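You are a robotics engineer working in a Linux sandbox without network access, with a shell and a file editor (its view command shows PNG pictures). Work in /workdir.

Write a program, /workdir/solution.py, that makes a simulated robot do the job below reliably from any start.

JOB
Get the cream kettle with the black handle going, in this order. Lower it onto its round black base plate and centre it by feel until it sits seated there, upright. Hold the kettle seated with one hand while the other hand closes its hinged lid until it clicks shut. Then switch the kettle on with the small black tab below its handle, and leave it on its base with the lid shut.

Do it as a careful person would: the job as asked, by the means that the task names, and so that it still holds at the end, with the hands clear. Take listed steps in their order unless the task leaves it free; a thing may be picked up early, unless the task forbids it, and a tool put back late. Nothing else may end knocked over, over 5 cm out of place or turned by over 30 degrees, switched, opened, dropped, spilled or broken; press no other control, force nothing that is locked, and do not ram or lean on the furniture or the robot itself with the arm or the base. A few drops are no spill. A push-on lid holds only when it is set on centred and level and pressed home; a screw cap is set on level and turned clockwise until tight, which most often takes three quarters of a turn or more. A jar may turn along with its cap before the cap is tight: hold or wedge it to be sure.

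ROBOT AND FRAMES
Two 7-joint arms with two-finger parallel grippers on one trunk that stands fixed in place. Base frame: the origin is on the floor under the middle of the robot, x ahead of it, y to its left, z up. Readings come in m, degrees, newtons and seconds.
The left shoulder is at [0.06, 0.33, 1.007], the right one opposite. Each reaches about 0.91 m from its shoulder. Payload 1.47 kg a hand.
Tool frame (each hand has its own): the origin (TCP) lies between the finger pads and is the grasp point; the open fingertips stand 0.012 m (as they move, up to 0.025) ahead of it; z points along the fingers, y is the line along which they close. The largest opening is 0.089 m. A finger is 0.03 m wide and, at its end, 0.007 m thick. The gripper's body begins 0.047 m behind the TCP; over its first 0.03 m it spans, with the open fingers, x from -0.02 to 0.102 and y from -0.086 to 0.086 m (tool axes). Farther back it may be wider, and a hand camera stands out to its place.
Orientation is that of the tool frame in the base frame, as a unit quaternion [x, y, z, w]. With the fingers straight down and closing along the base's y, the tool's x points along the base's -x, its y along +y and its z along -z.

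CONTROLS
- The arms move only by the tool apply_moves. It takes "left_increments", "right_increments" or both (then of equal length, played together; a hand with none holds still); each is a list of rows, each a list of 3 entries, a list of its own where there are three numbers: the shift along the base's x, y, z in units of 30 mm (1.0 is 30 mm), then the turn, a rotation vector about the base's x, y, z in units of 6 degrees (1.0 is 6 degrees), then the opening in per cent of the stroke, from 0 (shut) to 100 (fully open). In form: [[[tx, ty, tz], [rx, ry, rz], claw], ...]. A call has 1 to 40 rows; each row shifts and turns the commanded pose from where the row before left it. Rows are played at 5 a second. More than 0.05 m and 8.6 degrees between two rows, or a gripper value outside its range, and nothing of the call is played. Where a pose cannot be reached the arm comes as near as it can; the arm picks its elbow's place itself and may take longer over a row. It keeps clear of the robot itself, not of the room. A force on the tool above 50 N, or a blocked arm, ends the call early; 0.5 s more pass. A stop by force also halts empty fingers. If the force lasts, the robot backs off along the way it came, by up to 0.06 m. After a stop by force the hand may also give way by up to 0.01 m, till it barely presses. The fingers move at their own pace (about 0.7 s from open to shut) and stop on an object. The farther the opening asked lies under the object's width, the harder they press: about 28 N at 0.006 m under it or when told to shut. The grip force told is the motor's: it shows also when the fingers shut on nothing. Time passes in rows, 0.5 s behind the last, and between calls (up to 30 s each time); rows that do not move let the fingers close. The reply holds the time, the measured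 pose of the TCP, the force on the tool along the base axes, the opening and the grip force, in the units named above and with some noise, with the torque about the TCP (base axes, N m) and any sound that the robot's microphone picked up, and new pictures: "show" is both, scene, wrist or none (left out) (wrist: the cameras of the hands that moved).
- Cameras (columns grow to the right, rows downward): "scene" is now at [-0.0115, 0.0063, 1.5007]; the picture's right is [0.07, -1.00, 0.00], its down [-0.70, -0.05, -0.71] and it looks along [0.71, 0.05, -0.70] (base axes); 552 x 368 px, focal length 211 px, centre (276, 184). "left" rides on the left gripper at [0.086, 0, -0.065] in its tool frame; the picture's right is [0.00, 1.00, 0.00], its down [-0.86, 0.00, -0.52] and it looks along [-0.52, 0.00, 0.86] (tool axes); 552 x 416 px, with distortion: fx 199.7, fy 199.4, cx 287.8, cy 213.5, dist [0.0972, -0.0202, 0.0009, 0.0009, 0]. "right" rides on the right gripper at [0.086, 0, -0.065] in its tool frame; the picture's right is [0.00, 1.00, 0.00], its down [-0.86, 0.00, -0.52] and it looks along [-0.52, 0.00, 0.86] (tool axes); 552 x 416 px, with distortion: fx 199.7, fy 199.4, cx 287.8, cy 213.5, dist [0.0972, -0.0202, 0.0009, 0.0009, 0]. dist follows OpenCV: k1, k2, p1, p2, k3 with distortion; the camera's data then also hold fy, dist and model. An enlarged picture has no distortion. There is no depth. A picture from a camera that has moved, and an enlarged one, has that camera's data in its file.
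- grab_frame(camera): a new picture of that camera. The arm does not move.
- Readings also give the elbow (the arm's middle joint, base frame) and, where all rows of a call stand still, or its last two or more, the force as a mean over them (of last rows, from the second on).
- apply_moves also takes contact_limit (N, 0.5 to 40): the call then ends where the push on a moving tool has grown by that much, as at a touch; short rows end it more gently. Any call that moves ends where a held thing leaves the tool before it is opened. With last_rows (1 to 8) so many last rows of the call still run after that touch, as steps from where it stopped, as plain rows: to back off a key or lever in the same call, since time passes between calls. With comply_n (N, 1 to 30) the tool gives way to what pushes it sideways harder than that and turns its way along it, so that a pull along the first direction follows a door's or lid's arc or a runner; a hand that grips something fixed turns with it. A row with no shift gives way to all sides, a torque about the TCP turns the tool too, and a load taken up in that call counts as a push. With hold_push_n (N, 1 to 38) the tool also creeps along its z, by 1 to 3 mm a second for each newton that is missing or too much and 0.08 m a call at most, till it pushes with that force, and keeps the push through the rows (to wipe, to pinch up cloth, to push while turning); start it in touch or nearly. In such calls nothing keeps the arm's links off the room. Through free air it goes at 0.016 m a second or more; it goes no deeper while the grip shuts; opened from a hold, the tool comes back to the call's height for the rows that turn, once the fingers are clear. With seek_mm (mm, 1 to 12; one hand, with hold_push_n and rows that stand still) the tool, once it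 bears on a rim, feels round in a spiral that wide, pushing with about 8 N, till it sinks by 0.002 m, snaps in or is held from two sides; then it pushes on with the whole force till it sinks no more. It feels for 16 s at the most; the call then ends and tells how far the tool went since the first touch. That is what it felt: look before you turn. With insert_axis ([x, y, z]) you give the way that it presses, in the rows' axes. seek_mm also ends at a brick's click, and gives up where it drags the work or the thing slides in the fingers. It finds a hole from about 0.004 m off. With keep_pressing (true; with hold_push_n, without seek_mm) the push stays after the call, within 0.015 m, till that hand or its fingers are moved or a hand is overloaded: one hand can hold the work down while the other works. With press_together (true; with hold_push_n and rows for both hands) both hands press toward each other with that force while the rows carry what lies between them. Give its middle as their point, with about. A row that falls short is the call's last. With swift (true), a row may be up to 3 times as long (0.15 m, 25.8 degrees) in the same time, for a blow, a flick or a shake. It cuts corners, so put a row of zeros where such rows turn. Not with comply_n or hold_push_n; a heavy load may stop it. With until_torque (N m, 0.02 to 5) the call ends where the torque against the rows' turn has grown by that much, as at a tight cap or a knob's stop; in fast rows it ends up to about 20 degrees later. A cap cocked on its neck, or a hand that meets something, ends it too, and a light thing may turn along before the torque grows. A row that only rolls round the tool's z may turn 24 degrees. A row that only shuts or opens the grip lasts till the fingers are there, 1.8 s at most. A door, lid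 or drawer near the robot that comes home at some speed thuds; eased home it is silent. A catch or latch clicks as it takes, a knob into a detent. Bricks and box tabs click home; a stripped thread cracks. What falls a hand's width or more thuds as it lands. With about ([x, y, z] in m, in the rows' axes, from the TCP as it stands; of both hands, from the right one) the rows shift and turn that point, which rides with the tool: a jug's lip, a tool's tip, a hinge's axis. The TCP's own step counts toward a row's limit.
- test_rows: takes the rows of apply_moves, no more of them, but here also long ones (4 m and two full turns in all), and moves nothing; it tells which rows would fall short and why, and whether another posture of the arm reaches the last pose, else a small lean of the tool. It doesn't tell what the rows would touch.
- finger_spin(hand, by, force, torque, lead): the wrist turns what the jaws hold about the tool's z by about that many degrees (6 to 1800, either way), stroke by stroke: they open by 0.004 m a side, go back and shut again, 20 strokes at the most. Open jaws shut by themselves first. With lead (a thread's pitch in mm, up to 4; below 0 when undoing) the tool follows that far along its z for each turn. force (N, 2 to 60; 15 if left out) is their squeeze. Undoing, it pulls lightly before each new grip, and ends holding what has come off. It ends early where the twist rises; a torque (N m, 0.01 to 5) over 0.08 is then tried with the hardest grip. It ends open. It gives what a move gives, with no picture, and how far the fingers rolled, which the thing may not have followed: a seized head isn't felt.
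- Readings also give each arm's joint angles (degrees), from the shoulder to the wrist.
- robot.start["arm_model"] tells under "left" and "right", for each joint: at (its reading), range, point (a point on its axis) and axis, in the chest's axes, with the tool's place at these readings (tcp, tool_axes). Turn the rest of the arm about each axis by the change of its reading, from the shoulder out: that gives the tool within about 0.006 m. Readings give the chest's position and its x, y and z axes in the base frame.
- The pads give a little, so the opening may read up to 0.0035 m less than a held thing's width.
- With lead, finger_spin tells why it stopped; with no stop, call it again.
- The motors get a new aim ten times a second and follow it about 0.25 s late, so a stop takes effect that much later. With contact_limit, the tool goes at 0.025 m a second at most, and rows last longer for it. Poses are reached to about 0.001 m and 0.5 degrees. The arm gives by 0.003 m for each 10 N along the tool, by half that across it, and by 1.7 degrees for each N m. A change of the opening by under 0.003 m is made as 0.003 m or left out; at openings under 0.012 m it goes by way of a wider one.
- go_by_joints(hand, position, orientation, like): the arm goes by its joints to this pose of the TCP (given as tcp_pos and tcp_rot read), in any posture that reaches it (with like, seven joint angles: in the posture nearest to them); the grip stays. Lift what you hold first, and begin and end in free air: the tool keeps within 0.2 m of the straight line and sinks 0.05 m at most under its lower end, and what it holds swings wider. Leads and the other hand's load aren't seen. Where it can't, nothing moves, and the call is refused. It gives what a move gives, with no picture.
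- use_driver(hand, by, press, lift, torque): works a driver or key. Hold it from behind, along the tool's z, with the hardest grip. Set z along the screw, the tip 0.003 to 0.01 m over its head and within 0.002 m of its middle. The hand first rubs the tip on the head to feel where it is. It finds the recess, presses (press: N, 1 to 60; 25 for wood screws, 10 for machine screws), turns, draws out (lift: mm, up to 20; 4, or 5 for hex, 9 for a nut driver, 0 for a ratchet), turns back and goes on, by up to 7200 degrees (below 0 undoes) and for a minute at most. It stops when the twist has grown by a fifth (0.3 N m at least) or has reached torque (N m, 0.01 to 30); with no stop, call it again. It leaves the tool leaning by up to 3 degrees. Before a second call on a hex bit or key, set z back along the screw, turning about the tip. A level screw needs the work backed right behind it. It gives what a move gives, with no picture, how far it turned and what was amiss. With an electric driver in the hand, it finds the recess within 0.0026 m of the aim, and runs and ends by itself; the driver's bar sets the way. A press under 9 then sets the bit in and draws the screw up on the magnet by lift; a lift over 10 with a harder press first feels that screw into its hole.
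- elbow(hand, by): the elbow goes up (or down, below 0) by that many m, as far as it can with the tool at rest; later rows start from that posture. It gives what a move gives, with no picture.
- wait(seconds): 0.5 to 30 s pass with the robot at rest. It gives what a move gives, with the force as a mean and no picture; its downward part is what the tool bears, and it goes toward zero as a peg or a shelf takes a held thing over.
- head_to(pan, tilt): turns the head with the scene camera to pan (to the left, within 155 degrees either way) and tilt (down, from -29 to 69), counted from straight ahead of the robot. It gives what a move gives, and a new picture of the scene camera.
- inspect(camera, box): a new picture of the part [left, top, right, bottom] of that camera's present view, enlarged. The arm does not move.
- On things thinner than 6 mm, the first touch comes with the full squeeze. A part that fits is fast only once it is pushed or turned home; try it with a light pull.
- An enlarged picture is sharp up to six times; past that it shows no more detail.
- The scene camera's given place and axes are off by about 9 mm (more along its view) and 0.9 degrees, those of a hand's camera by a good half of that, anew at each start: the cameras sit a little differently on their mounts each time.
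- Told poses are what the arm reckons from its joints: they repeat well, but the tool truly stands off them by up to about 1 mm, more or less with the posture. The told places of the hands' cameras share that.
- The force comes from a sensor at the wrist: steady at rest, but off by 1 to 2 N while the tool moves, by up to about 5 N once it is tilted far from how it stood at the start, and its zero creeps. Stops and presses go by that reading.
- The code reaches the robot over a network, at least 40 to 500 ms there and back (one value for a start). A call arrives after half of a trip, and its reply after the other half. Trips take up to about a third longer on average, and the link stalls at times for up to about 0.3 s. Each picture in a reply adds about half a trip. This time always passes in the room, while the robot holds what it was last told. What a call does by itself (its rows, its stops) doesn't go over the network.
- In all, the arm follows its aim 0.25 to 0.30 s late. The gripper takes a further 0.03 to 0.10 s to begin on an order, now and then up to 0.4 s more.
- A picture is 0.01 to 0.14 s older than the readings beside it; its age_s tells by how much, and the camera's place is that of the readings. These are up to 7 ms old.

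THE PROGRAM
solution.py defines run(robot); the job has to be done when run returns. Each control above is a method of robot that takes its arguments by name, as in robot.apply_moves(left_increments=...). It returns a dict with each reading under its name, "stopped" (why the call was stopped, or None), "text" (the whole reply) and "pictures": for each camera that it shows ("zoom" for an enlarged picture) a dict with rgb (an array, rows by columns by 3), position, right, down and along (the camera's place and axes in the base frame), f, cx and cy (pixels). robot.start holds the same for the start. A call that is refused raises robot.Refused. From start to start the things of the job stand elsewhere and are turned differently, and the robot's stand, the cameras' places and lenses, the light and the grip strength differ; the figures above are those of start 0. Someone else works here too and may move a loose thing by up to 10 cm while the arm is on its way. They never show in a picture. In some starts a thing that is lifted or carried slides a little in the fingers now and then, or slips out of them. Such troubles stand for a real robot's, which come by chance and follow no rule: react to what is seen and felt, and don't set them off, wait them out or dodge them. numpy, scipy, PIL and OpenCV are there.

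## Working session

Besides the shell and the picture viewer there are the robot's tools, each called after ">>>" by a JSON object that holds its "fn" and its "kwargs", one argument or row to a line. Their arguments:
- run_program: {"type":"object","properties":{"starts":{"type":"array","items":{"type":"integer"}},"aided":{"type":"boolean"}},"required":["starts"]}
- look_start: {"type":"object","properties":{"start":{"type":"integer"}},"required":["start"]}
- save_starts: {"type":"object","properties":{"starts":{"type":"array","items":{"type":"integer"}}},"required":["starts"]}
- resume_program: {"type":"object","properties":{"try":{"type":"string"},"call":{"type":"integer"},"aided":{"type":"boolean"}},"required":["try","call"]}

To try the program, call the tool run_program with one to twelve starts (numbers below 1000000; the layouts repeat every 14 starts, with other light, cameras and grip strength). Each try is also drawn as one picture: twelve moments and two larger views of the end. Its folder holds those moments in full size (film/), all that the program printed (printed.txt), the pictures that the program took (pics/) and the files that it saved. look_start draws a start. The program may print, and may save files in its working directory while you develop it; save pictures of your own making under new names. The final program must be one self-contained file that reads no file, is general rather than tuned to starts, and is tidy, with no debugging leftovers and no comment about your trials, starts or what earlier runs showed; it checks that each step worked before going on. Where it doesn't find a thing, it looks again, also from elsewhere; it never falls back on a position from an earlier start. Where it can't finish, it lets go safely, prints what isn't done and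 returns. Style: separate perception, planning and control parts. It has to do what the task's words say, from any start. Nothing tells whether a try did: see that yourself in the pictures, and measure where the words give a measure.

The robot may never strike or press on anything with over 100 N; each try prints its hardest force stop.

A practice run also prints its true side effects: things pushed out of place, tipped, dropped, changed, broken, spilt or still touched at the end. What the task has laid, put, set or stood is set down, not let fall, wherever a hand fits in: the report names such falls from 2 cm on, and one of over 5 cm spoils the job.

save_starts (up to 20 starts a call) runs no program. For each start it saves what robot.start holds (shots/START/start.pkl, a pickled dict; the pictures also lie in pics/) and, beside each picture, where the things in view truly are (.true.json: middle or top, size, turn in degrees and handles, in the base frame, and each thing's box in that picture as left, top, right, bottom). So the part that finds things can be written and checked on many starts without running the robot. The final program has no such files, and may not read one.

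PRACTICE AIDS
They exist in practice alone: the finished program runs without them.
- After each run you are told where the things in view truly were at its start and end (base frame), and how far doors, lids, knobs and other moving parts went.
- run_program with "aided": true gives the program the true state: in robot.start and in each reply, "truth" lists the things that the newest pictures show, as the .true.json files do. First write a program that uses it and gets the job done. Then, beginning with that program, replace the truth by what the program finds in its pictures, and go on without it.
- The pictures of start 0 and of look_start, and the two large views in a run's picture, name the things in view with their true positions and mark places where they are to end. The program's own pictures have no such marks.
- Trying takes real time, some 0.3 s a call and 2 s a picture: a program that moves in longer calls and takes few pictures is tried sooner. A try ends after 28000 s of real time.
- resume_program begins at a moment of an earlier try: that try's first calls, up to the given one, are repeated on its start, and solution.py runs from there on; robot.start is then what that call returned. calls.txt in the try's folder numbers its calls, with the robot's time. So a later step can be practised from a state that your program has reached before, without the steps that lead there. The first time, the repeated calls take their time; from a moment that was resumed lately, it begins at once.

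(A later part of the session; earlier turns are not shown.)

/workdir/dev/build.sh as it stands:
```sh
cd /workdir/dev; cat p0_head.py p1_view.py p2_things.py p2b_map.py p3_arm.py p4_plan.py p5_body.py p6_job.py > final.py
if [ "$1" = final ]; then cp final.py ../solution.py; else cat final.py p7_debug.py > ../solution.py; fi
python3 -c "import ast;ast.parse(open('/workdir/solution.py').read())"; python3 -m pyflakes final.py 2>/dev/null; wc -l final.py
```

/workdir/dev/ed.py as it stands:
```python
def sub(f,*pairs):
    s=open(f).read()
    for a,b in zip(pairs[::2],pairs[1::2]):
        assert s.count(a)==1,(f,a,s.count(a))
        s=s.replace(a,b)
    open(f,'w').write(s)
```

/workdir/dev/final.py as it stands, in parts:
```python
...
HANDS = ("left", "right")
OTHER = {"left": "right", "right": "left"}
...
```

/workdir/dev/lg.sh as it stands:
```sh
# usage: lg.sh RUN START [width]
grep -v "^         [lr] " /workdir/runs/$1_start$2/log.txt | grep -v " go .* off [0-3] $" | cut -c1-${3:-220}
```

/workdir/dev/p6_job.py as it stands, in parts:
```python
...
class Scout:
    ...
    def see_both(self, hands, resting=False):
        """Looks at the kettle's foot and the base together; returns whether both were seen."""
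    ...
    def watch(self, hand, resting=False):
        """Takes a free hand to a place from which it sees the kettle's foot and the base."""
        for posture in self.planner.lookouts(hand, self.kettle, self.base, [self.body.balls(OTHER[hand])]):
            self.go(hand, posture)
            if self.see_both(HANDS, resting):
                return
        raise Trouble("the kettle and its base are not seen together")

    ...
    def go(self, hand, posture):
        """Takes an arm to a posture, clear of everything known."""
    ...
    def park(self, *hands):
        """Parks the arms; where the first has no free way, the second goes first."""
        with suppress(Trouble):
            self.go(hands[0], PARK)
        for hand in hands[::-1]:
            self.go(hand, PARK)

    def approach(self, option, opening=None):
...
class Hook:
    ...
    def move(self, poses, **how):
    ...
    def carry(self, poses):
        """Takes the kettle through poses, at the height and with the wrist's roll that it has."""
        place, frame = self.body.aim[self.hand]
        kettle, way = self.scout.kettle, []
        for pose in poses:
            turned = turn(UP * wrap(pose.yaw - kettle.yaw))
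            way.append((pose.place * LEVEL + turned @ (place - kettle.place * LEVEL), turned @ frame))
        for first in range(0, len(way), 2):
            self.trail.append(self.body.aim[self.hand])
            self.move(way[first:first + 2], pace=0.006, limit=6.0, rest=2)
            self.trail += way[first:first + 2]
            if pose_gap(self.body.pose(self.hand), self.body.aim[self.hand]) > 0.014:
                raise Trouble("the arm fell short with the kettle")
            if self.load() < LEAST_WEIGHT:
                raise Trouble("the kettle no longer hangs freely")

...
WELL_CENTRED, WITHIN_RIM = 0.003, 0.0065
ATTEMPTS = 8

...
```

```bash
cd /workdir/dev; for s in 15 39; do echo == $s; bash lg.sh 023 $s 210; done
```

```text
== 15
[43 t70] survey  K [ 538.  -148.3  858. ] yaw -43.1 tilt 0.0 B [ 622.7 -510.3  859.8] | errK [ 1.   0.2 -2. ] -0.1 tilt 0 errB [ 0.7 -0.3 -0.2] true off [-85.  361.5   0. ] lid 82.0 sw 0.0 sup B384/0.87 B146/0.
[43 t70] next_carry right lifts False m 22 -> [ 538.  -148.3  858. ] -133 (22s)
[52 t111] see_kettle  K [ 538.1 -147.2  858.9] yaw -43.6 tilt 0.1 B [ 622.7 -510.3  859.8] | errK [ 1.2  1.3 -1.1] -0.6 tilt 0 errB [ 0.7 -0.3 -0.2] true off [-85.  361.5   0. ] lid 82.0 sw 0.0 sup K170/0.83 
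[55 t118] check_hold 0.0231 F [-0.6  0.3  0.7] 
[63 t139] check_hold 0.0228 F [ 4.6 -1.5  0.3] 
[65 t143] swivel F [-0.2  0.8 -0.4] 
[68 t144] see_kettle  K [ 543.9 -153.3  860. ] yaw -136.4 tilt 0.2 B [ 622.7 -510.3  858.9] | errK [-0.7 -0.2 -0. ] -0.4 tilt 0 errB [ 0.7 -0.3 -1.1] true off [-77.3 356.9   0. ] lid 81.8 sw 0.0 sup K149/0.76 
[68 t144] next_carry right lifts True m 18 -> [ 622.7 -510.3  875.8] 104 
[81 t161] see_kettle  K [ 544.6 -152.9  859.5] yaw -136.4 tilt 0.3 B [ 622.7 -510.3  858.9] | errK [-0.1  0.2 -0.5] -0.4 tilt 0 errB [ 0.7 -0.3 -1.1] true off [-77.3 356.9   0. ] lid 81.8 sw 0.0 sup K160/0.84 
[83 t167] enter F [0. 0. 0.] T [-0.16, -0.13, 0.13] q [  5.  44. -19.  86.  57. 135. 121.] gap 0.6 
[89 t179] see_kettle  K [ 542.8 -152.   900. ] yaw -134.6 tilt 1.1 B [ 622.7 -510.3  859.5] | errK [ 1.9  1.4 -1. ] -0.6 tilt 1 errB [ 0.7 -0.3 -0.5] true off [-81.1 356.7  41. ] lid 81.8 sw 0.0 sup K120/0.71 K
[89 t179] lift F [  0.1   0.1 -14.1] T [-0.68, 0.76, 0.16] q [  4.  40. -18.  85.  59. 138. 122.] gap 3.3 
[98 t213] carry F [ -1.5  -0.1 -15.6] T [1.0, -0.04, -0.21] q [  5.   0. -24. 141. 142.  58. 109.] gap 4.7 
   [103] HOP 15 mm left [-1.6, 34.0, 64.2, 89.1, -76.9, 80.1, -132.9] -> [  -5.   52.   82.   93.  -92.   71. -134.] got [  -5.   48.   78.   94.  -89.   68. -134.]
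   [104] HOP 17 mm left [-4.7, 48.4, 78.2, 93.5, -88.6, 68.1, -133.9] -> [  -7.   61.   90.   96. -100.   65. -135.] got [  -7.   57.   87.   96.  -96.   61. -134.]
   [105] HOP 20 mm left [-6.6, 57.3, 86.6, 95.8, -95.9, 61.3, -134.5] -> [  -8.   70.   98.   98. -107.   59. -136.] got [  -8.   65.   94.   98. -103.   55. -135.]
   [106] HOP 63 mm left [-8.2, 65.4, 94.2, 98.0, -102.9, 55.2, -134.8] -> [  -9.   78.  105.  100. -113.   54. -136.] got [ -11.   64.   95.   99. -104.   42. -132.]
[106 t225] go TROUBLE the left arm took another posture
Setback: the left arm took another posture.
   [108] STOP stopped in row 39 (right hand): the force on the tool changed by as much as was asked; the commanded pose now lies on the row's line, as far along as the tool got
[120 t253] set_down F [-1.7  0.2 -1. ] T [-0.01, 0.01, -0.21] q [ 13.  -4. -16. 155. 142.  66. 104.] gap 0.0 
[121 t256] withdraw F [-1.4  0.1 -1.4] T [-0.02, 0.02, -0.19] q [  7. -14. -21. 165. 132.  67. 104.] gap 0.5 
   [122] HOP 13 mm left [-11.3, 63.9, 95.0, 99.5, -103.7, 41.8, -131.6] -> [ -12.   46.   88.   94.  -96.   54. -125.] got [ -12.   42.   85.   94.  -93.   52. -125.]
[138 t282] see_kettle  K [ 584.8 -323.6  859.3] yaw 123.1 tilt 0.4 B [ 622.7 -510.3  859.5] | errK [ 0.7 -0.2 -0.7] 0.1 tilt 0 errB [ 0.7 -0.3 -0.5] true off [-37.8 186.6   0. ] lid 81.8 sw 0.0 sup K94/0.85 
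[140 t284] see_base  K [ 584.8 -323.6  859.3] yaw 123.1 tilt 0.4 B [ 623.1 -509.3  858.8] | errK [ 0.7 -0.2 -0.7] 0.1 tilt 0 errB [ 1.1  0.7 -1.2] true off [-37.8 186.6   0. ] lid 81.8 sw 0.0 sup B57/0.97 
[140 t284] next_carry right lifts True m 18 -> [ 622.7 -510.3  875.8] 104 
[154 t301] see_kettle  K [ 585.6 -323.3  858.7] yaw 123.2 tilt 0.3 B [ 623.1 -509.3  858.8] | errK [ 1.5  0.2 -1.3] 0.2 tilt 0 errB [ 1.1  0.7 -1.2] true off [-37.8 186.6   0. ] lid 81.8 sw 0.0 sup K141/0.87 
[156 t306] enter F [0. 0. 0.] T [-0.02, 0.0, -0.21] q [ 50.  -6. -55. 154. 137.  64. 106.] gap 0.6 
[162 t315] see_kettle  K [ 586.5 -321.2  899.3] yaw 124.9 tilt 1.5 B [ 623.1 -509.3  858.7] | errK [ 1.4 -0.3  0.3] -0.1 tilt 1 errB [ 1.1  0.7 -1.3] true off [-36.9 189.2  39. ] lid 81.8 sw 0.0 sup K81/0.65 K7
[162 t315] lift F [ -0.1   0.3 -13.7] T [0.94, 0.38, -0.23] q [ 48. -17. -51. 152. 135.  52. 102.] gap 4.0 
[171 t334] carry F [  0.1  -0.2 -13.6] T [0.99, 0.04, -0.15] q [ 40.   1. -60. 141. 141.  59. 110.] gap 4.1 
[180 t343] see_both True K [ 621.4 -511.2  900.4] yaw 104.1 tilt 1.9 B [ 623.2 -511.1  859. ] | errK [ 0.8 -1.6  1.4] 0.1 tilt 1 errB [ 1.2 -1.1 -1. ] true off [-1.4  0.4 39. ] lid 81.8 sw 0.0 sup K116/0.67 B55
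[181 t345] carry F [  0.1  -0.  -13.6] T [0.99, 0.03, -0.18] q [ 39.   2. -59. 141. 142.  60. 111.] gap 3.7 
[190 t358] set_down F [-0.2 -0.   0.4] T [-0.03, 0.0, -0.18] q [ 40.   9. -61. 142. 144.  66. 111.] gap 0.0 
[195 t359] see_both True K [ 625.  -511.7  875.1] yaw 103.3 tilt 0.0 B [ 623.5 -511.4  859. ] | errK [ 0.9  0.  -0.9] 0.3 tilt 0 errB [ 1.5 -1.4 -1. ] true off [ 2.1 -1.7 16. ] lid 81.9 sw 0.0 sup K128/0.68 B37
[197 t365] withdraw F [-0.1 -0.1  0.2] T [-0.01, 0.0, -0.17] q [ 36.  -9. -63. 151. 134.  60. 102.] gap 1.3 
[197 t365] hold_and_shut 25 left
[215 t391] see_kettle  K [ 624.2 -511.7  876.1] yaw 103.1 tilt 0.2 B [ 623.5 -511.4  859. ] | errK [0.1 0.  0.1] 0.1 tilt 0 errB [ 1.5 -1.4 -1. ] true off [ 2.1 -1.7 16. ] lid 81.9 sw 0.0 sup K154/0.82 
[218 t398] check_hold 0.0228 F [1.5 0.2 1.1] 
   [236] heard click
[236 t430] press (np.True_, True) right [ 617.1 -519.2 1128.8] F [-1.6 -1.1  8.9] 
[237 t432] check_hold 0.0228 F [1.  0.5 2.1] 
[256 t462] see_kettle  K [ 624.1 -511.2  875.8] yaw 102.6 tilt 0.2 B [ 623.5 -511.4  859. ] | errK [ 0.6  0.6 -0.2] 0.6 tilt 0 errB [ 1.5 -1.4 -1. ] true off [ 1.5 -1.8 16. ] lid -0.0 sw 0.0 sup K52/0.98 
   [270] heard click
[270 t483] press (np.True_, True) right [ 706.8 -429.8  920.9] F [-0.2 -0.7  1.6] 
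[282 t499] press (np.False_, False) right [ 706.1 -430.5  923.2] F [ 0.1 -0.5  0.7] 
[289 t511] see_kettle  K [ 624.5 -511.7  874.3] yaw 102.3 tilt 0.0 B [ 623.5 -511.4  859. ] | errK [ 0.9  0.2 -1.7] 0.3 tilt 0 errB [ 1.5 -1.4 -1. ] true off [ 1.5 -1.8 16. ] lid -0.0 sw 14.0 sup K71/0.70 
The kettle is on its base, shut and switched on.
[289 t511] end
== 39
[42 t64] survey  K [491.6 142.5 858. ] yaw 81.2 tilt 0.0 B [799.8  38.3 860. ] | errK [ 0.5 -0.3 -2. ] 0.2 tilt 0 errB [ 0.8 -0.7  0. ] true off [-307.9  103.9    0. ] lid 82.0 sw 0.0 sup B456/0.93 B214/0.44 B1
[42 t64] next_carry right lifts True m 14 -> [570.   0. 860.] 120 (6s)
[54 t103] see_kettle  K [491.1 142.1 859. ] yaw 80.8 tilt 0.1 B [799.8  38.3 860. ] | errK [-0.  -0.8 -1. ] -0.2 tilt 0 errB [ 0.8 -0.7  0. ] true off [-307.9  103.9    0. ] lid 82.0 sw 0.0 sup K146/0.87 
[56 t108] enter F [0. 0. 0.] T [-0.01, -0.09, -0.03] q [  47.   55.   35.   78. -119.   97.   33.] gap 1.0 
[62 t120] see_kettle  K [493.4 142.8 900.2] yaw 82.2 tilt 1.1 B [799.8  38.3 859. ] | errK [-0.7 -1.9  0.2] -0.8 tilt 1 errB [ 0.8 -0.7 -1. ] true off [-304.8  105.7   40. ] lid 81.8 sw 0.0 sup K86/0.75 
[62 t120] lift F [ -0.1  -0.1 -13.7] T [0.95, -0.41, -0.01] q [  46.   52.   36.   78. -119.   97.   26.] gap 3.5 
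[71 t136] carry F [ -0.1  -0.1 -13.8] T [0.99, 0.22, -0.04] q [  14.   12.   33.  128. -157.   53.   65.] gap 4.1 
[80 t150] set_down F [-0.2 -0.1  0.6] T [0.01, -0.06, -0.03] q [  15.   18.   32.  130. -160.   60.   64.] gap 0.0 
[82 t156] withdraw F [ 0.1 -0.  -0.1] T [0.04, -0.1, -0.03] q [  15.    7.   35.  142. -155.   62.   68.] gap 1.2 
[85 t157] see_kettle  K [570.   -0.7 859. ] yaw 119.9 tilt 0.1 B [799.8  38.3 859. ] | errK [ 0.2 -0.4 -1. ] -0.1 tilt 0 errB [ 0.8 -0.7 -1. ] true off [-229.2  -39.3    0. ] lid 82.0 sw 0.0 sup K126/0.78 
[85 t157] next_carry left lifts True m 25 -> [480. 120. 860.] 180 
[102 t179] see_kettle  K [569.9  -0.3 859.6] yaw 119.9 tilt 0.2 B [799.8  38.3 859. ] | errK [ 0.1 -0.  -0.4] -0.1 tilt 0 errB [ 0.8 -0.7 -1. ] true off [-229.2  -39.3    0. ] lid 82.0 sw 0.0 sup K114/0.75 
[104 t185] enter F [0. 0. 0.] T [-0.21, 0.36, 0.42] q [  52.   19.    2.  125.  -96.   87. -125.] gap 0.4 
[110 t196] see_kettle  K [570.1   1.4 900.5] yaw 120.5 tilt 1.4 B [799.8  38.3 859.6] | errK [-0.5 -2.9  1.5] -1.5 tilt 1 errB [ 0.8 -0.7 -0.4] true off [-228.3  -34.7   39. ] lid 81.8 sw 0.0 sup K76/0.63 K62/0
[110 t196] lift F [ -0.1   0.  -14. ] T [0.76, 0.66, 0.41] q [  51.   14.    2.  126.  -96.   86. -127.] gap 3.9 
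[119 t216] carry F [ -0.1  -0.5 -15. ] T [-0.03, 0.97, 0.45] q [  56.   34.    2.   94.  -48.  132. -121.] gap 3.7 
[127 t228] set_down F [-0.1 -0.4 -0.9] T [-0.22, 0.0, 0.44] q [  55.   38.    2.   94.  -46.  129. -116.] gap 0.0 
[129 t233] withdraw F [-0.1 -0.4 -1.2] T [-0.23, 0.0, 0.44] q [  60.   48.    1.   77.  -46.  136. -120.] gap 1.7 
[132 t234] see_kettle  K [480.9 123.2 859.1] yaw -179.3 tilt 0.0 B [799.8  38.3 859.6] | errK [-0.6 -0.4 -0.9] -0.3 tilt 0 errB [ 0.8 -0.7 -0.4] true off [-317.5   84.5    0. ] lid 81.8 sw 0.0 sup K59/0.67 K56/
[132 t234] next_carry left lifts True m 22 -> [799.8  38.3 876. ] -136 
[133 t237] go TROUBLE the left arm has no free way
Setback: the left arm has no free way.
[141 t256] see_kettle  K [481.6 122.9 860.6] yaw -178.9 tilt 0.8 B [799.8  38.3 859.6] | errK [ 0.1 -0.6  0.6] 0.1 tilt 0 errB [ 0.8 -0.7 -0.4] true off [-317.5   84.5    0. ] lid 81.8 sw 0.0 sup K89/0.86 
[143 t257] see_base  K [481.6 122.9 860.6] yaw -178.9 tilt 0.8 B [800.1  38.5 859.1] | errK [ 0.1 -0.6  0.6] 0.1 tilt 0 errB [ 1.1 -0.5 -0.9] true off [-317.5   84.5    0. ] lid 81.8 sw 0.0 sup B62/0.86 
[143 t257] next_carry left lifts True m 23 -> [799.8  38.3 876. ] -136 
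   [151] HOP 13 mm left [-41.0, -6.5, 12.9, 138.2, 51.8, 116.2, 57.5] -> [-48.   3.  31. 148.  76.  97. 119.] got [-35.   2.  18. 148.  76.  97. 119.]
[151 t271] go left [-48.   3.  31. 148.  76.  97. 119.] off 13 
[154 t272] see_kettle  K [481.5 122.6 861.3] yaw -178.9 tilt 0.8 B [800.1  38.5 859.1] | errK [ 0.1 -0.9  1.3] 0.1 tilt 0 errB [ 1.1 -0.5 -0.9] true off [-317.5   84.5    0. ] lid 81.8 sw 0.0 sup K127/0.82 
[156 t278] enter F [0. 0. 0.] T [-0.14, 0.01, -0.25] q [-28.   0.  24. 150.  87.  92. 119.] gap 0.5 
[162 t289] see_kettle  K [481.  121.7 904.1] yaw 179.6 tilt 1.7 B [800.1  38.5 861.3] | errK [ 1.5 -1.3  2.1] -0.4 tilt 1 errB [ 1.1 -0.5  1.3] true off [-319.5   84.    42. ] lid 81.8 sw 0.0 sup K91/0.71 K90/0
[162 t289] lift F [ -0.    0.1 -13.6] T [-0.37, 1.0, -0.26] q [-28.  -7.  23. 151.  89.  95. 123.] gap 3.6 
[171 t315] carry F [  0.6   0.2 -12.2] T [-0.77, 0.64, -0.12] q [ -0.  40.  32.  89. 144.  33.  98.] gap 5.8 
[181 t325] see_both True K [799.6  38.1 899.1] yaw -136.6 tilt 1.7 B [798.7  38.5 860.6] | errK [1.9 0.2 2.1] -0.6 tilt 1 errB [-0.3 -0.5  0.6] true off [-1.3 -1.1 37. ] lid 81.9 sw 0.0 sup K103/0.68 B55/0.93 
[182 t327] carry F [  0.6   0.1 -12.1] T [-0.8, 0.62, -0.14] q [  0.  40.  31.  89. 145.  32.  97.] gap 5.8 
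[193 t342] set_down F [ 0.2 -0.   1.8] T [0.08, 0.12, -0.12] q [  1.  42.  30.  89. 146.  35.  93.] gap 0.0 
[198 t343] see_both True K [799.2  37.9 876.8] yaw -135.6 tilt 0.0 B [799.5  38.5 860.8] | errK [-0.1 -2.4  0.8] -0.6 tilt 0 errB [ 0.5 -0.5  0.8] true off [ 0.3  1.3 16. ] lid 81.9 sw 0.0 sup K108/0.66 B33/0.8
[200 t349] withdraw F [0.5 0.1 1.8] T [0.08, 0.1, -0.11] q [ -7.  31.  32. 107. 147.  42.  94.] gap 0.8 
[200 t349] hold_and_shut 25 left
[217 t371] see_kettle  K [799.6  38.5 876.7] yaw -135.4 tilt 0.1 B [799.5  38.5 860.8] | errK [ 0.3 -1.8  0.7] -0.4 tilt 0 errB [ 0.5 -0.5  0.8] true off [ 0.3  1.3 16. ] lid 81.9 sw 0.0 sup K117/0.76 
[220 t378] check_hold 0.0241 F [ 2.2 -0.4  1.3] 
   [242] heard click
[242 t418] press (np.True_, True) right [ 789.1   49.9 1124.8] F [ 3.8  3.2 11.9] 
[243 t420] check_hold 0.0238 F [1.8 0.4 1.3] 
[268 t456] see_kettle  K [799.3  39.3 875.2] yaw -134.4 tilt 0.1 B [799.5  38.5 860.8] | errK [ 1.4 -1.3 -0.8] -0.4 tilt 0 errB [ 0.5 -0.5  0.8] true off [-1.1  1.7 16. ] lid -0.0 sw 0.0 sup K134/0.71 
   [280] heard click
[280 t473] press (np.True_, True) left [678.6  74.8 920.9] F [ 1.2 -0.5  1.5] 
[290 t487] press (np.False_, False) left [678.3  75.  922.9] F [ 1.3 -0.6  0.9] 
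[299 t499] see_kettle  K [799.8  39.7 874.8] yaw -134.4 tilt 0.0 B [799.5  38.5 860.8] | errK [ 1.9 -1.  -1.2] -0.4 tilt 0 errB [ 0.5 -0.5  0.8] true off [-1.1  1.7 16. ] lid -0.0 sw 14.0 sup K83/0.72 
The kettle is on its base, shut and switched on.
[299 t499] end
```

```bash
cd /workdir/dev; python - <<'E'
from ed import sub
sub('p6_job.py','''            self.go(hand, posture)
            if self.see_both(HANDS, resting):
''','''            with suppress(Trouble):
                self.go(hand, posture)
            if self.see_both(HANDS, resting):
''',
'''            with suppress(Trouble):
                self.move(self.trail[::-1], pace=0.006, limit=6.0)
''','''            with suppress(Trouble):
                self.scout.park(OTHER[self.hand])
                while self.trail:
                    self.move([self.trail.pop()], pace=0.006, limit=6.0)
''',
'''        for first in range(0, len(way), 2):
            self.trail.append(self.body.aim[self.hand])
            self.move(way[first:first + 2], pace=0.006, limit=6.0, rest=2)
            self.trail += way[first:first + 2]
''','''        for first in range(0, len(way), 2):
            self.trail.append(self.body.aim[self.hand])
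            self.move(way[first:first + 2], pace=0.006, limit=6.0, rest=2)
''','ATTEMPTS = 8','ATTEMPTS = 10')
E
bash build.sh
```

```text
1804 final.py
```

>>> {"fn": "run_program", "kwargs": {
  "starts": [100,101,102,103,104,105,106,107,108,109,110,111]
}}

```text
start 100: the program ran to its end; ended at 334 s after 183 calls; force stops 0; side effects: none; picture: runs/024_start100/film.png
truly, at the start (base frame, m): kettle middle [0.508, -0.02, 0.958], turned -86.0 degrees; kettle base top [0.677, 0.271, 0.877], turned 177.0 degrees; kettle lid middle [0.51, -0.042, 1.116], turned to 82.0 degrees (shut 0.0, open 82.0); kettle switch middle [0.414, -0.051, 0.882], turned to 0.0 degrees (shut 0.0, open 14.0); microwave power dial middle [0.511, 0.426, 1.054], turned to 180.0 degrees (shut 0.0, open 180.0)
truly, at the end (base frame, m): kettle middle [0.686, 0.24, 0.974], turned -78.0 degrees; kettle lid middle [0.681, 0.268, 1.075], turned to -0.0 degrees (shut 0.0, open 82.0); kettle switch middle [0.597, 0.198, 0.889], turned to 14.0 degrees (shut 0.0, open 14.0); microwave power dial middle [0.511, 0.426, 1.054], turned to 180.0 degrees (shut 0.0, open 180.0)
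truly, parts that move: kettle lid turns from 0 (shut) to 82 (open) degrees: 82 at the start, -0 to 82 on the way, -0 at the end; kettle switch turns from 0 (shut) to 14 (open) degrees: 0 at the start, 0 to 14 on the way, 14 at the end; microwave power dial turns from 0 (shut) to 180 (open) degrees: 180 at the start, 180 to 180 on the way, 180 at the end; coffee machine lid turns from 0 (shut) to 100 (open) degrees: -0 at the start, -0 to -0 on the way, -0 at the end; microwave timer dial turns from 0 (shut) to 300 (open) degrees: 0 at the start, 0 to 0 on the way, 0 at the end; coffee machine switch turns from -7 (shut) to 7 (open) degrees: -7 at the start, -7 to -7 on the way, -7 at the end; microwave door turns from 0 (shut) to 100 (open) degrees: 0 at the start, 0 to 0 on the way, 0 at the end
The kettle is on its base, shut and switched on.

start 101: the program ran to its end; ended at 438 s after 267 calls; force stops 0; side effects: none; picture: runs/024_start101/film.png
truly, at the start (base frame, m): kettle middle [0.484, -0.044, 0.958], turned 6.0 degrees; kettle base top [0.666, 0.26, 0.877], turned 102.0 degrees; kettle lid middle [0.506, -0.041, 1.116], turned to 82.0 degrees (shut 0.0, open 82.0); kettle switch middle [0.519, -0.137, 0.882], turned to 0.0 degrees (shut 0.0, open 14.0); tea towel middle [0.478, -0.271, 0.863], its own corners [[0.402, -0.381, 0.861], [0.409, -0.382, 0.863], [0.408, -0.374, 0.864], [0.405, -0.372, 0.866]], 27% lying open; coffee machine lid middle [0.758, -0.219, 1.166], turned to -0.0 degrees (shut 0.0, open 100.0)
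truly, at the end (base frame, m): kettle middle [0.647, 0.234, 0.974], turned -127.0 degrees; kettle lid middle [0.665, 0.256, 1.075], turned to -0.0 degrees (shut 0.0, open 82.0); kettle switch middle [0.557, 0.273, 0.889], turned to 14.0 degrees (shut 0.0, open 14.0); microwave power dial middle [0.51, 0.427, 1.054], turned to 180.0 degrees (shut 0.0, open 180.0)
truly, parts that move: kettle lid turns from 0 (shut) to 82 (open) degrees: 82 at the start, -0 to 82 on the way, -0 at the end; kettle switch turns from 0 (shut) to 14 (open) degrees: 0 at the start, 0 to 14 on the way, 14 at the end; coffee machine lid turns from 0 (shut) to 100 (open) degrees: -0 at the start, -0 to -0 on the way, -0 at the end; microwave power dial turns from 0 (shut) to 180 (open) degrees: 180 at the start, 180 to 180 on the way, 180 at the end; microwave timer dial turns from 0 (shut) to 300 (open) degrees: 0 at the start, 0 to 0 on the way, 0 at the end; coffee machine switch turns from -7 (shut) to 7 (open) degrees: -7 at the start, -7 to -7 on the way, -7 at the end; microwave door turns from 0 (shut) to 100 (open) degrees: 0 at the start, 0 to 0 on the way, 0 at the end
The kettle is on its base, shut and switched on.

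start 102: the program ran to its end; ended at 329 s after 190 calls; force stops 0; side effects: none; picture: runs/024_start102/film.png
truly, at the start (base frame, m): kettle middle [0.492, 0.017, 0.958], turned -84.0 degrees; kettle base top [0.586, 0.257, 0.877], turned 96.0 degrees; kettle lid middle [0.494, -0.005, 1.116], turned to 82.0 degrees (shut 0.0, open 82.0); kettle switch middle [0.398, -0.018, 0.882], turned to 0.0 degrees (shut 0.0, open 14.0); microwave power dial middle [0.511, 0.426, 1.054], turned to 180.0 degrees (shut 0.0, open 180.0); microwave timer dial middle [0.511, 0.426, 0.957], turned to 0.0 degrees (shut 0.0, open 300.0)
truly, at the end (base frame, m): kettle middle [0.592, 0.225, 0.974], turned -79.0 degrees; kettle lid middle [0.587, 0.253, 1.075], turned to -0.0 degrees (shut 0.0, open 82.0); kettle switch middle [0.503, 0.184, 0.889], turned to 14.0 degrees (shut 0.0, open 14.0); microwave power dial middle [0.511, 0.426, 1.054], turned to 180.0 degrees (shut 0.0, open 180.0)
truly, parts that move: kettle lid turns from 0 (shut) to 82 (open) degrees: 82 at the start, 0 to 82 on the way, -0 at the end; kettle switch turns from 0 (shut) to 14 (open) degrees: 0 at the start, 0 to 14 on the way, 14 at the end; microwave power dial turns from 0 (shut) to 180 (open) degrees: 180 at the start, 180 to 180 on the way, 180 at the end; microwave timer dial turns from 0 (shut) to 300 (open) degrees: 0 at the start, 0 to 0 on the way, 0 at the end; coffee machine lid turns from 0 (shut) to 100 (open) degrees: -0 at the start, -0 to -0 on the way, -0 at the end; coffee machine switch turns from -7 (shut) to 7 (open) degrees: -7 at the start, -7 to -7 on the way, -7 at the end; microwave door turns from 0 (shut) to 100 (open) degrees: 0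 at the start, 0 to 0 on the way, 0 at the end
The kettle is on its base, shut and switched on.

start 103: the program ran to its end; ended at 384 s after 237 calls; force stops 0; side effects: none; picture: runs/024_start103/film.png
truly, at the start (base frame, m): kettle middle [0.461, -0.041, 0.958], turned -29.0 degrees; kettle base top [0.785, 0.045, 0.877], turned -74.0 degrees; kettle lid middle [0.48, -0.051, 1.116], turned to 82.0 degrees (shut 0.0, open 82.0); kettle switch middle [0.435, -0.137, 0.882], turned to 0.0 degrees (shut 0.0, open 14.0); microwave power dial middle [0.511, 0.376, 1.054], turned to 180.0 degrees (shut 0.0, open 180.0)
truly, at the end (base frame, m): kettle middle [0.778, 0.015, 0.974], turned -102.0 degrees; kettle lid middle [0.784, 0.042, 1.075], turned to -0.0 degrees (shut 0.0, open 82.0); kettle switch middle [0.679, 0.012, 0.889], turned to 14.0 degrees (shut 0.0, open 14.0); microwave power dial middle [0.511, 0.376, 1.054], turned to 180.0 degrees (shut 0.0, open 180.0)
truly, parts that move: kettle lid turns from 0 (shut) to 82 (open) degrees: 82 at the start, -0 to 82 on the way, -0 at the end; kettle switch turns from 0 (shut) to 14 (open) degrees: 0 at the start, 0 to 14 on the way, 14 at the end; microwave power dial turns from 0 (shut) to 180 (open) degrees: 180 at the start, 180 to 180 on the way, 180 at the end; microwave timer dial turns from 0 (shut) to 300 (open) degrees: 0 at the start, 0 to 0 on the way, 0 at the end; coffee machine lid turns from 0 (shut) to 100 (open) degrees: -0 at the start, -0 to -0 on the way, -0 at the end; coffee machine switch turns from -7 (shut) to 7 (open) degrees: -7 at the start, -7 to -7 on the way, -7 at the end
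The kettle is on its base, shut and switched on.

start 104: the program ran to its end; ended at 307 s after 192 calls; force stops 0; side effects: none; picture: runs/024_start104/film.png
truly, at the start (base frame, m): kettle middle [0.518, 0.121, 0.958], turned 95.0 degrees; kettle lid middle [0.515, 0.143, 1.116], turned to 82.0 degrees (shut 0.0, open 82.0); kettle switch middle [0.612, 0.154, 0.882], turned to 0.0 degrees (shut 0.0, open 14.0); microwave power dial middle [0.511, 0.426, 1.054], turned to 180.0 degrees (shut 0.0, open 180.0)
truly, at the end (base frame, m): kettle middle [0.697, 0.089, 0.974], turned 152.0 degrees; kettle lid middle [0.721, 0.075, 1.075], turned to -0.0 degrees (shut 0.0, open 82.0); kettle switch middle [0.721, 0.184, 0.889], turned to 14.0 degrees (shut 0.0, open 14.0); microwave power dial middle [0.511, 0.426, 1.054], turned to 180.0 degrees (shut 0.0, open 180.0)
truly, parts that move: kettle lid turns from 0 (shut) to 82 (open) degrees: 82 at the start, -0 to 82 on the way, -0 at the end; kettle switch turns from 0 (shut) to 14 (open) degrees: 0 at the start, 0 to 14 on the way, 14 at the end; microwave power dial turns from 0 (shut) to 180 (open) degrees: 180 at the start, 180 to 180 on the way, 180 at the end; coffee machine lid turns from 0 (shut) to 100 (open) degrees: -0 at the start, -0 to -0 on the way, -0 at the end; microwave timer dial turns from 0 (shut) to 300 (open) degrees: 0 at the start, 0 to 0 on the way, 0 at the end; microwave door turns from 0 (shut) to 100 (open) degrees: 0 at the start, 0 to 0 on the way, 0 at the end; coffee machine switch turns from -7 (shut) to 7 (open) degrees: -7 at the start, -7 to -7 on the way, -7 at the end
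The kettle is on its base, shut and switched on.

start 105: the program ran to its end; ended at 314 s after 192 calls; force stops 0; side effects: none; picture: runs/024_start105/film.png
truly, at the start (base frame, m): kettle middle [0.455, 0.215, 0.958], turned 176.0 degrees; kettle base top [0.689, 0.194, 0.877], turned -167.0 degrees; kettle lid middle [0.433, 0.216, 1.116], turned to 82.0 degrees (shut 0.0, open 82.0); kettle switch middle [0.437, 0.313, 0.882], turned to 0.0 degrees (shut 0.0, open 14.0)
truly, at the end (base frame, m): kettle middle [0.665, 0.177, 0.974], turned -142.0 degrees; kettle lid middle [0.687, 0.194, 1.075], turned to -0.0 degrees (shut 0.0, open 82.0); kettle switch middle [0.588, 0.238, 0.889], turned to 14.0 degrees (shut 0.0, open 14.0); microwave power dial middle [0.511, 0.476, 1.054], turned to 180.0 degrees (shut 0.0, open 180.0)
truly, parts that move: kettle lid turns from 0 (shut) to 82 (open) degrees: 82 at the start, -0 to 82 on the way, -0 at the end; kettle switch turns from 0 (shut) to 14 (open) degrees: 0 at the start, 0 to 14 on the way, 14 at the end; microwave power dial turns from 0 (shut) to 180 (open) degrees: 180 at the start, 180 to 180 on the way, 180 at the end; coffee machine lid turns from 0 (shut) to 100 (open) degrees: -0 at the start, -0 to -0 on the way, -0 at the end; microwave timer dial turns from 0 (shut) to 300 (open) degrees: 0 at the start, 0 to 0 on the way, 0 at the end; microwave door turns from 0 (shut) to 100 (open) degrees: 0 at the start, 0 to 0 on the way, 0 at the end; microwave turntable turns from 0 (shut) to 90 (open) degrees: 0 at the start, 0 to 0 on the way, 0 at the end; coffee machine switch turns from -7 (shut) to 7 (open) degrees: -7 at the start, -7 to -7 on the way,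 -7 at the end
The kettle is on its base, shut and switched on.

start 106: the program ran to its end; ended at 302 s after 190 calls; force stops 0; side effects: none; picture: runs/024_start106/film.png
truly, at the start (base frame, m): kettle middle [0.464, 0.151, 0.958], turned 108.0 degrees; kettle base top [0.691, -0.001, 0.877], turned -99.0 degrees; kettle lid middle [0.457, 0.171, 1.116], turned to 82.0 degrees (shut 0.0, open 82.0); kettle switch middle [0.549, 0.203, 0.882], turned to 0.0 degrees (shut 0.0, open 14.0); microwave power dial middle [0.511, 0.376, 1.054], turned to 180.0 degrees (shut 0.0, open 180.0)
truly, at the end (base frame, m): kettle middle [0.663, 0.015, 0.974], turned 151.0 degrees; kettle lid middle [0.687, 0.001, 1.075], turned to -0.0 degrees (shut 0.0, open 82.0); kettle switch middle [0.688, 0.11, 0.889], turned to 14.0 degrees (shut 0.0, open 14.0); microwave power dial middle [0.511, 0.376, 1.054], turned to 180.0 degrees (shut 0.0, open 180.0)
truly, parts that move: kettle lid turns from 0 (shut) to 82 (open) degrees: 82 at the start, -0 to 82 on the way, -0 at the end; kettle switch turns from 0 (shut) to 14 (open) degrees: 0 at the start, 0 to 14 on the way, 14 at the end; microwave power dial turns from 0 (shut) to 180 (open) degrees: 180 at the start, 180 to 180 on the way, 180 at the end; coffee machine lid turns from 0 (shut) to 100 (open) degrees: -0 at the start, -0 to -0 on the way, -0 at the end; microwave timer dial turns from 0 (shut) to 300 (open) degrees: 0 at the start, 0 to 0 on the way, 0 at the end; microwave door turns from 0 (shut) to 100 (open) degrees: 0 at the start, 0 to 0 on the way, 0 at the end; microwave turntable turns from 0 (shut) to 90 (open) degrees: 0 at the start, 0 to 0 on the way, 0 at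 the end; coffee machine switch turns from -7 (shut) to 7 (open) degrees: -7 at the start, -7 to -7 on the way, -7 at the end
The kettle is on its base, shut and switched on.

start 107: the program ran to its end; ended at 424 s after 240 calls; force stops 0; side effects: none; picture: runs/024_start107/film.png
truly, at the start (base frame, m): kettle middle [0.437, 0.028, 0.958], turned -59.0 degrees; kettle base top [0.753, 0.074, 0.877], turned -37.0 degrees; kettle lid middle [0.449, 0.01, 1.116], turned to 82.0 degrees (shut 0.0, open 82.0); kettle switch middle [0.367, -0.043, 0.882], turned to 0.0 degrees (shut 0.0, open 14.0); microwave power dial middle [0.41, 0.427, 1.054], turned to 180.0 degrees (shut 0.0, open 180.0); coffee machine lid middle [0.658, -0.219, 1.166], turned to -0.0 degrees (shut 0.0, open 100.0)
truly, at the end (base frame, m): kettle middle [0.738, 0.047, 0.974], turned -117.0 degrees; kettle lid middle [0.751, 0.071, 1.075], turned to -0.0 degrees (shut 0.0, open 82.0); kettle switch middle [0.642, 0.07, 0.889], turned to 14.0 degrees (shut 0.0, open 14.0); microwave power dial middle [0.41, 0.427, 1.054], turned to 180.0 degrees (shut 0.0, open 180.0)
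truly, parts that move: kettle lid turns from 0 (shut) to 82 (open) degrees: 82 at the start, -0 to 82 on the way, -0 at the end; kettle switch turns from 0 (shut) to 14 (open) degrees: 0 at the start, 0 to 14 on the way, 14 at the end; microwave power dial turns from 0 (shut) to 180 (open) degrees: 180 at the start, 180 to 180 on the way, 180 at the end; coffee machine lid turns from 0 (shut) to 100 (open) degrees: -0 at the start, -0 to -0 on the way, -0 at the end; microwave timer dial turns from 0 (shut) to 300 (open) degrees: 0 at the start, 0 to 0 on the way, 0 at the end; coffee machine switch turns from -7 (shut) to 7 (open) degrees: -7 at the start, -7 to -7 on the way, -7 at the end
The kettle is on its base, shut and switched on.

start 108: the program ran to its end; ended at 345 s after 191 calls; force stops 0; side effects: none; picture: runs/024_start108/film.png
truly, at the start (base frame, m): kettle middle [0.397, 0.073, 0.958], turned -59.0 degrees; kettle base top [0.648, 0.144, 0.877], turned -14.0 degrees; kettle lid middle [0.409, 0.054, 1.116], turned to 82.0 degrees (shut 0.0, open 82.0); kettle switch middle [0.326, 0.003, 0.882], turned to 0.0 degrees (shut 0.0, open 14.0); microwave power dial middle [0.461, 0.476, 1.054], turned to 180.0 degrees (shut 0.0, open 180.0); coffee machine lid middle [0.708, -0.17, 1.166], turned to -0.0 degrees (shut 0.0, open 100.0); tea towel middle [0.428, -0.221, 0.863], its own corners [[0.352, -0.331, 0.861], [0.359, -0.332, 0.863], [0.358, -0.324, 0.864], [0.355, -0.322, 0.866]], 27% lying open; microwave timer dial middle [0.461, 0.476, 0.957], turned to 0.0 degrees (shut 0.0, open 300.0)
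truly, at the end (base frame, m): kettle middle [0.64, 0.113, 0.974], turned -103.0 degrees; kettle lid middle [0.646, 0.14, 1.075], turned to -0.0 degrees (shut 0.0, open 82.0); kettle switch middle [0.541, 0.111, 0.889], turned to 14.0 degrees (shut 0.0, open 14.0); microwave power dial middle [0.461, 0.476, 1.054], turned to 180.0 degrees (shut 0.0, open 180.0)
truly, parts that move: kettle lid turns from 0 (shut) to 82 (open) degrees: 82 at the start, -0 to 82 on the way, -0 at the end; kettle switch turns from 0 (shut) to 14 (open) degrees: 0 at the start, 0 to 14 on the way, 14 at the end; microwave power dial turns from 0 (shut) to 180 (open) degrees: 180 at the start, 180 to 180 on the way, 180 at the end; coffee machine lid turns from 0 (shut) to 100 (open) degrees: -0 at the start, -0 to -0 on the way, -0 at the end; microwave timer dial turns from 0 (shut) to 300 (open) degrees: 0 at the start, 0 to 0 on the way, 0 at the end; coffee machine switch turns from -7 (shut) to 7 (open) degrees: -7 at the start, -7 to -7 on the way, -7 at the end; microwave door turns from 0 (shut) to 100 (open) degrees: 0 at the start, 0 to 0 on the way, 0 at the end
The kettle is on its base, shut and switched on.

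start 109: the program ran to its end; ended at 552 s after 295 calls; force stops 0; side effects: none; picture: runs/024_start109/film.png
truly, at the start (base frame, m): kettle middle [0.496, 0.174, 0.958], turned 81.0 degrees; kettle base top [0.799, 0.039, 0.877], turned -177.0 degrees; kettle lid middle [0.499, 0.196, 1.116], turned to 82.0 degrees (shut 0.0, open 82.0); microwave power dial middle [0.511, 0.376, 1.054], turned to 180.0 degrees (shut 0.0, open 180.0); microwave timer dial middle [0.511, 0.376, 0.957], turned to 0.0 degrees (shut 0.0, open 300.0)
truly, at the end (base frame, m): kettle middle [0.775, 0.016, 0.974], turned -135.0 degrees; kettle lid middle [0.795, 0.035, 1.075], turned to -0.0 degrees (shut 0.0, open 82.0); kettle switch middle [0.691, 0.067, 0.889], turned to 14.0 degrees (shut 0.0, open 14.0); microwave power dial middle [0.511, 0.376, 1.054], turned to 180.0 degrees (shut 0.0, open 180.0)
truly, parts that move: kettle lid turns from 0 (shut) to 82 (open) degrees: 82 at the start, -0 to 82 on the way, -0 at the end; microwave power dial turns from 0 (shut) to 180 (open) degrees: 180 at the start, 180 to 180 on the way, 180 at the end; microwave timer dial turns from 0 (shut) to 300 (open) degrees: 0 at the start, 0 to 0 on the way, 0 at the end; coffee machine lid turns from 0 (shut) to 100 (open) degrees: -0 at the start, -0 to -0 on the way, -0 at the end; kettle switch turns from 0 (shut) to 14 (open) degrees: 0 at the start, 0 to 14 on the way, 14 at the end; microwave door turns from 0 (shut) to 100 (open) degrees: 0 at the start, 0 to 0 on the way, 0 at the end; coffee machine switch turns from -7 (shut) to 7 (open) degrees: -7 at the start, -7 to -7 on the way, -7 at the end; microwave turntable turns from 0 (shut)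 to 90 (open) degrees: 0 at the start, 0 to 0 on the way, 0 at the end
The kettle is on its base, shut and switched on.

start 110: the program ran to its end; ended at 366 s after 199 calls; force stops 0; side effects: none; picture: runs/024_start110/film.png
truly, at the start (base frame, m): kettle middle [0.437, 0.159, 0.958], turned -79.0 degrees; kettle base top [0.748, 0.076, 0.877], turned 156.0 degrees; kettle lid middle [0.441, 0.138, 1.116], turned to 82.0 degrees (shut 0.0, open 82.0); kettle switch middle [0.346, 0.118, 0.882], turned to 0.0 degrees (shut 0.0, open 14.0); microwave power dial middle [0.46, 0.427, 1.054], turned to 180.0 degrees (shut 0.0, open 180.0); microwave timer dial middle [0.46, 0.427, 0.957], turned to 0.0 degrees (shut 0.0, open 300.0); tea towel middle [0.428, -0.271, 0.863], its own corners [[0.352, -0.381, 0.861], [0.359, -0.382, 0.863], [0.358, -0.374, 0.864], [0.355, -0.372, 0.866]], 27% lying open; mug middle [0.43, -0.52, 0.907], turned -10.0 degrees; coffee machine lid middle [0.708, -0.219, 1.166], turned to -0.0 degrees (shut 0.0, open 100.0); coffee jug middle [0.641, -0.22, 0.966], turned 180.0 degrees
truly, at the end (base frame, m): kettle middle [0.733, 0.05, 0.974], turned -119.0 degrees; kettle lid middle [0.747, 0.074, 1.075], turned to -0.0 degrees (shut 0.0, open 82.0); kettle switch middle [0.638, 0.075, 0.889], turned to 14.0 degrees (shut 0.0, open 14.0); microwave power dial middle [0.46, 0.427, 1.054], turned to 180.0 degrees (shut 0.0, open 180.0)
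truly, parts that move: kettle lid turns from 0 (shut) to 82 (open) degrees: 82 at the start, -0 to 82 on the way, -0 at the end; kettle switch turns from 0 (shut) to 14 (open) degrees: 0 at the start, 0 to 14 on the way, 14 at the end; microwave power dial turns from 0 (shut) to 180 (open) degrees: 180 at the start, 180 to 180 on the way, 180 at the end; microwave timer dial turns from 0 (shut) to 300 (open) degrees: 0 at the start, 0 to 0 on the way, 0 at the end; coffee machine lid turns from 0 (shut) to 100 (open) degrees: -0 at the start, -0 to -0 on the way, -0 at the end; coffee machine switch turns from -7 (shut) to 7 (open) degrees: -7 at the start, -7 to -7 on the way, -7 at the end
The kettle is on its base, shut and switched on.

start 111: the program ran to its end; ended at 370 s after 227 calls; force stops 0; side effects: none; picture: runs/024_start111/film.png
truly, at the start (base frame, m): kettle middle [0.442, 0.014, 0.958], turned -65.0 degrees; kettle base top [0.743, 0.02, 0.877], turned 60.0 degrees; kettle lid middle [0.452, -0.005, 1.116], turned to 82.0 degrees (shut 0.0, open 82.0); kettle switch middle [0.365, -0.048, 0.882], turned to 0.0 degrees (shut 0.0, open 14.0); microwave power dial middle [0.511, 0.426, 1.054], turned to 180.0 degrees (shut 0.0, open 180.0); coffee machine lid middle [0.758, -0.22, 1.166], turned to -0.0 degrees (shut 0.0, open 100.0); microwave timer dial middle [0.511, 0.426, 0.957], turned to 0.0 degrees (shut 0.0, open 300.0); tea towel middle [0.478, -0.271, 0.863], its own corners [[0.402, -0.381, 0.861], [0.409, -0.382, 0.863], [0.408, -0.374, 0.864], [0.405, -0.372, 0.866]], 27% lying open; coffee jug middle [0.691, -0.22, 0.966], turned 180.0 degrees
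truly, at the end (base frame, m): kettle middle [0.721, -0.001, 0.974], turned -134.0 degrees; kettle lid middle [0.741, 0.018, 1.075], turned to -0.0 degrees (shut 0.0, open 82.0); kettle switch middle [0.637, 0.049, 0.889], turned to 14.0 degrees (shut 0.0, open 14.0); microwave power dial middle [0.511, 0.426, 1.054], turned to 180.0 degrees (shut 0.0, open 180.0)
truly, parts that move: kettle lid turns from 0 (shut) to 82 (open) degrees: 82 at the start, -0 to 82 on the way, -0 at the end; kettle switch turns from 0 (shut) to 14 (open) degrees: 0 at the start, 0 to 14 on the way, 14 at the end; microwave power dial turns from 0 (shut) to 180 (open) degrees: 180 at the start, 180 to 180 on the way, 180 at the end; coffee machine lid turns from 0 (shut) to 100 (open) degrees: -0 at the start, -0 to -0 on the way, -0 at the end; microwave timer dial turns from 0 (shut) to 300 (open) degrees: 0 at the start, 0 to 0 on the way, 0 at the end; coffee machine switch turns from -7 (shut) to 7 (open) degrees: -7 at the start, -7 to -7 on the way, -7 at the end; microwave door turns from 0 (shut) to 100 (open) degrees: 0 at the start, 0 to 0 on the way, 0 at the end
Setback: the right arm took another posture.
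The kettle is on its base, shut and switched on.
```

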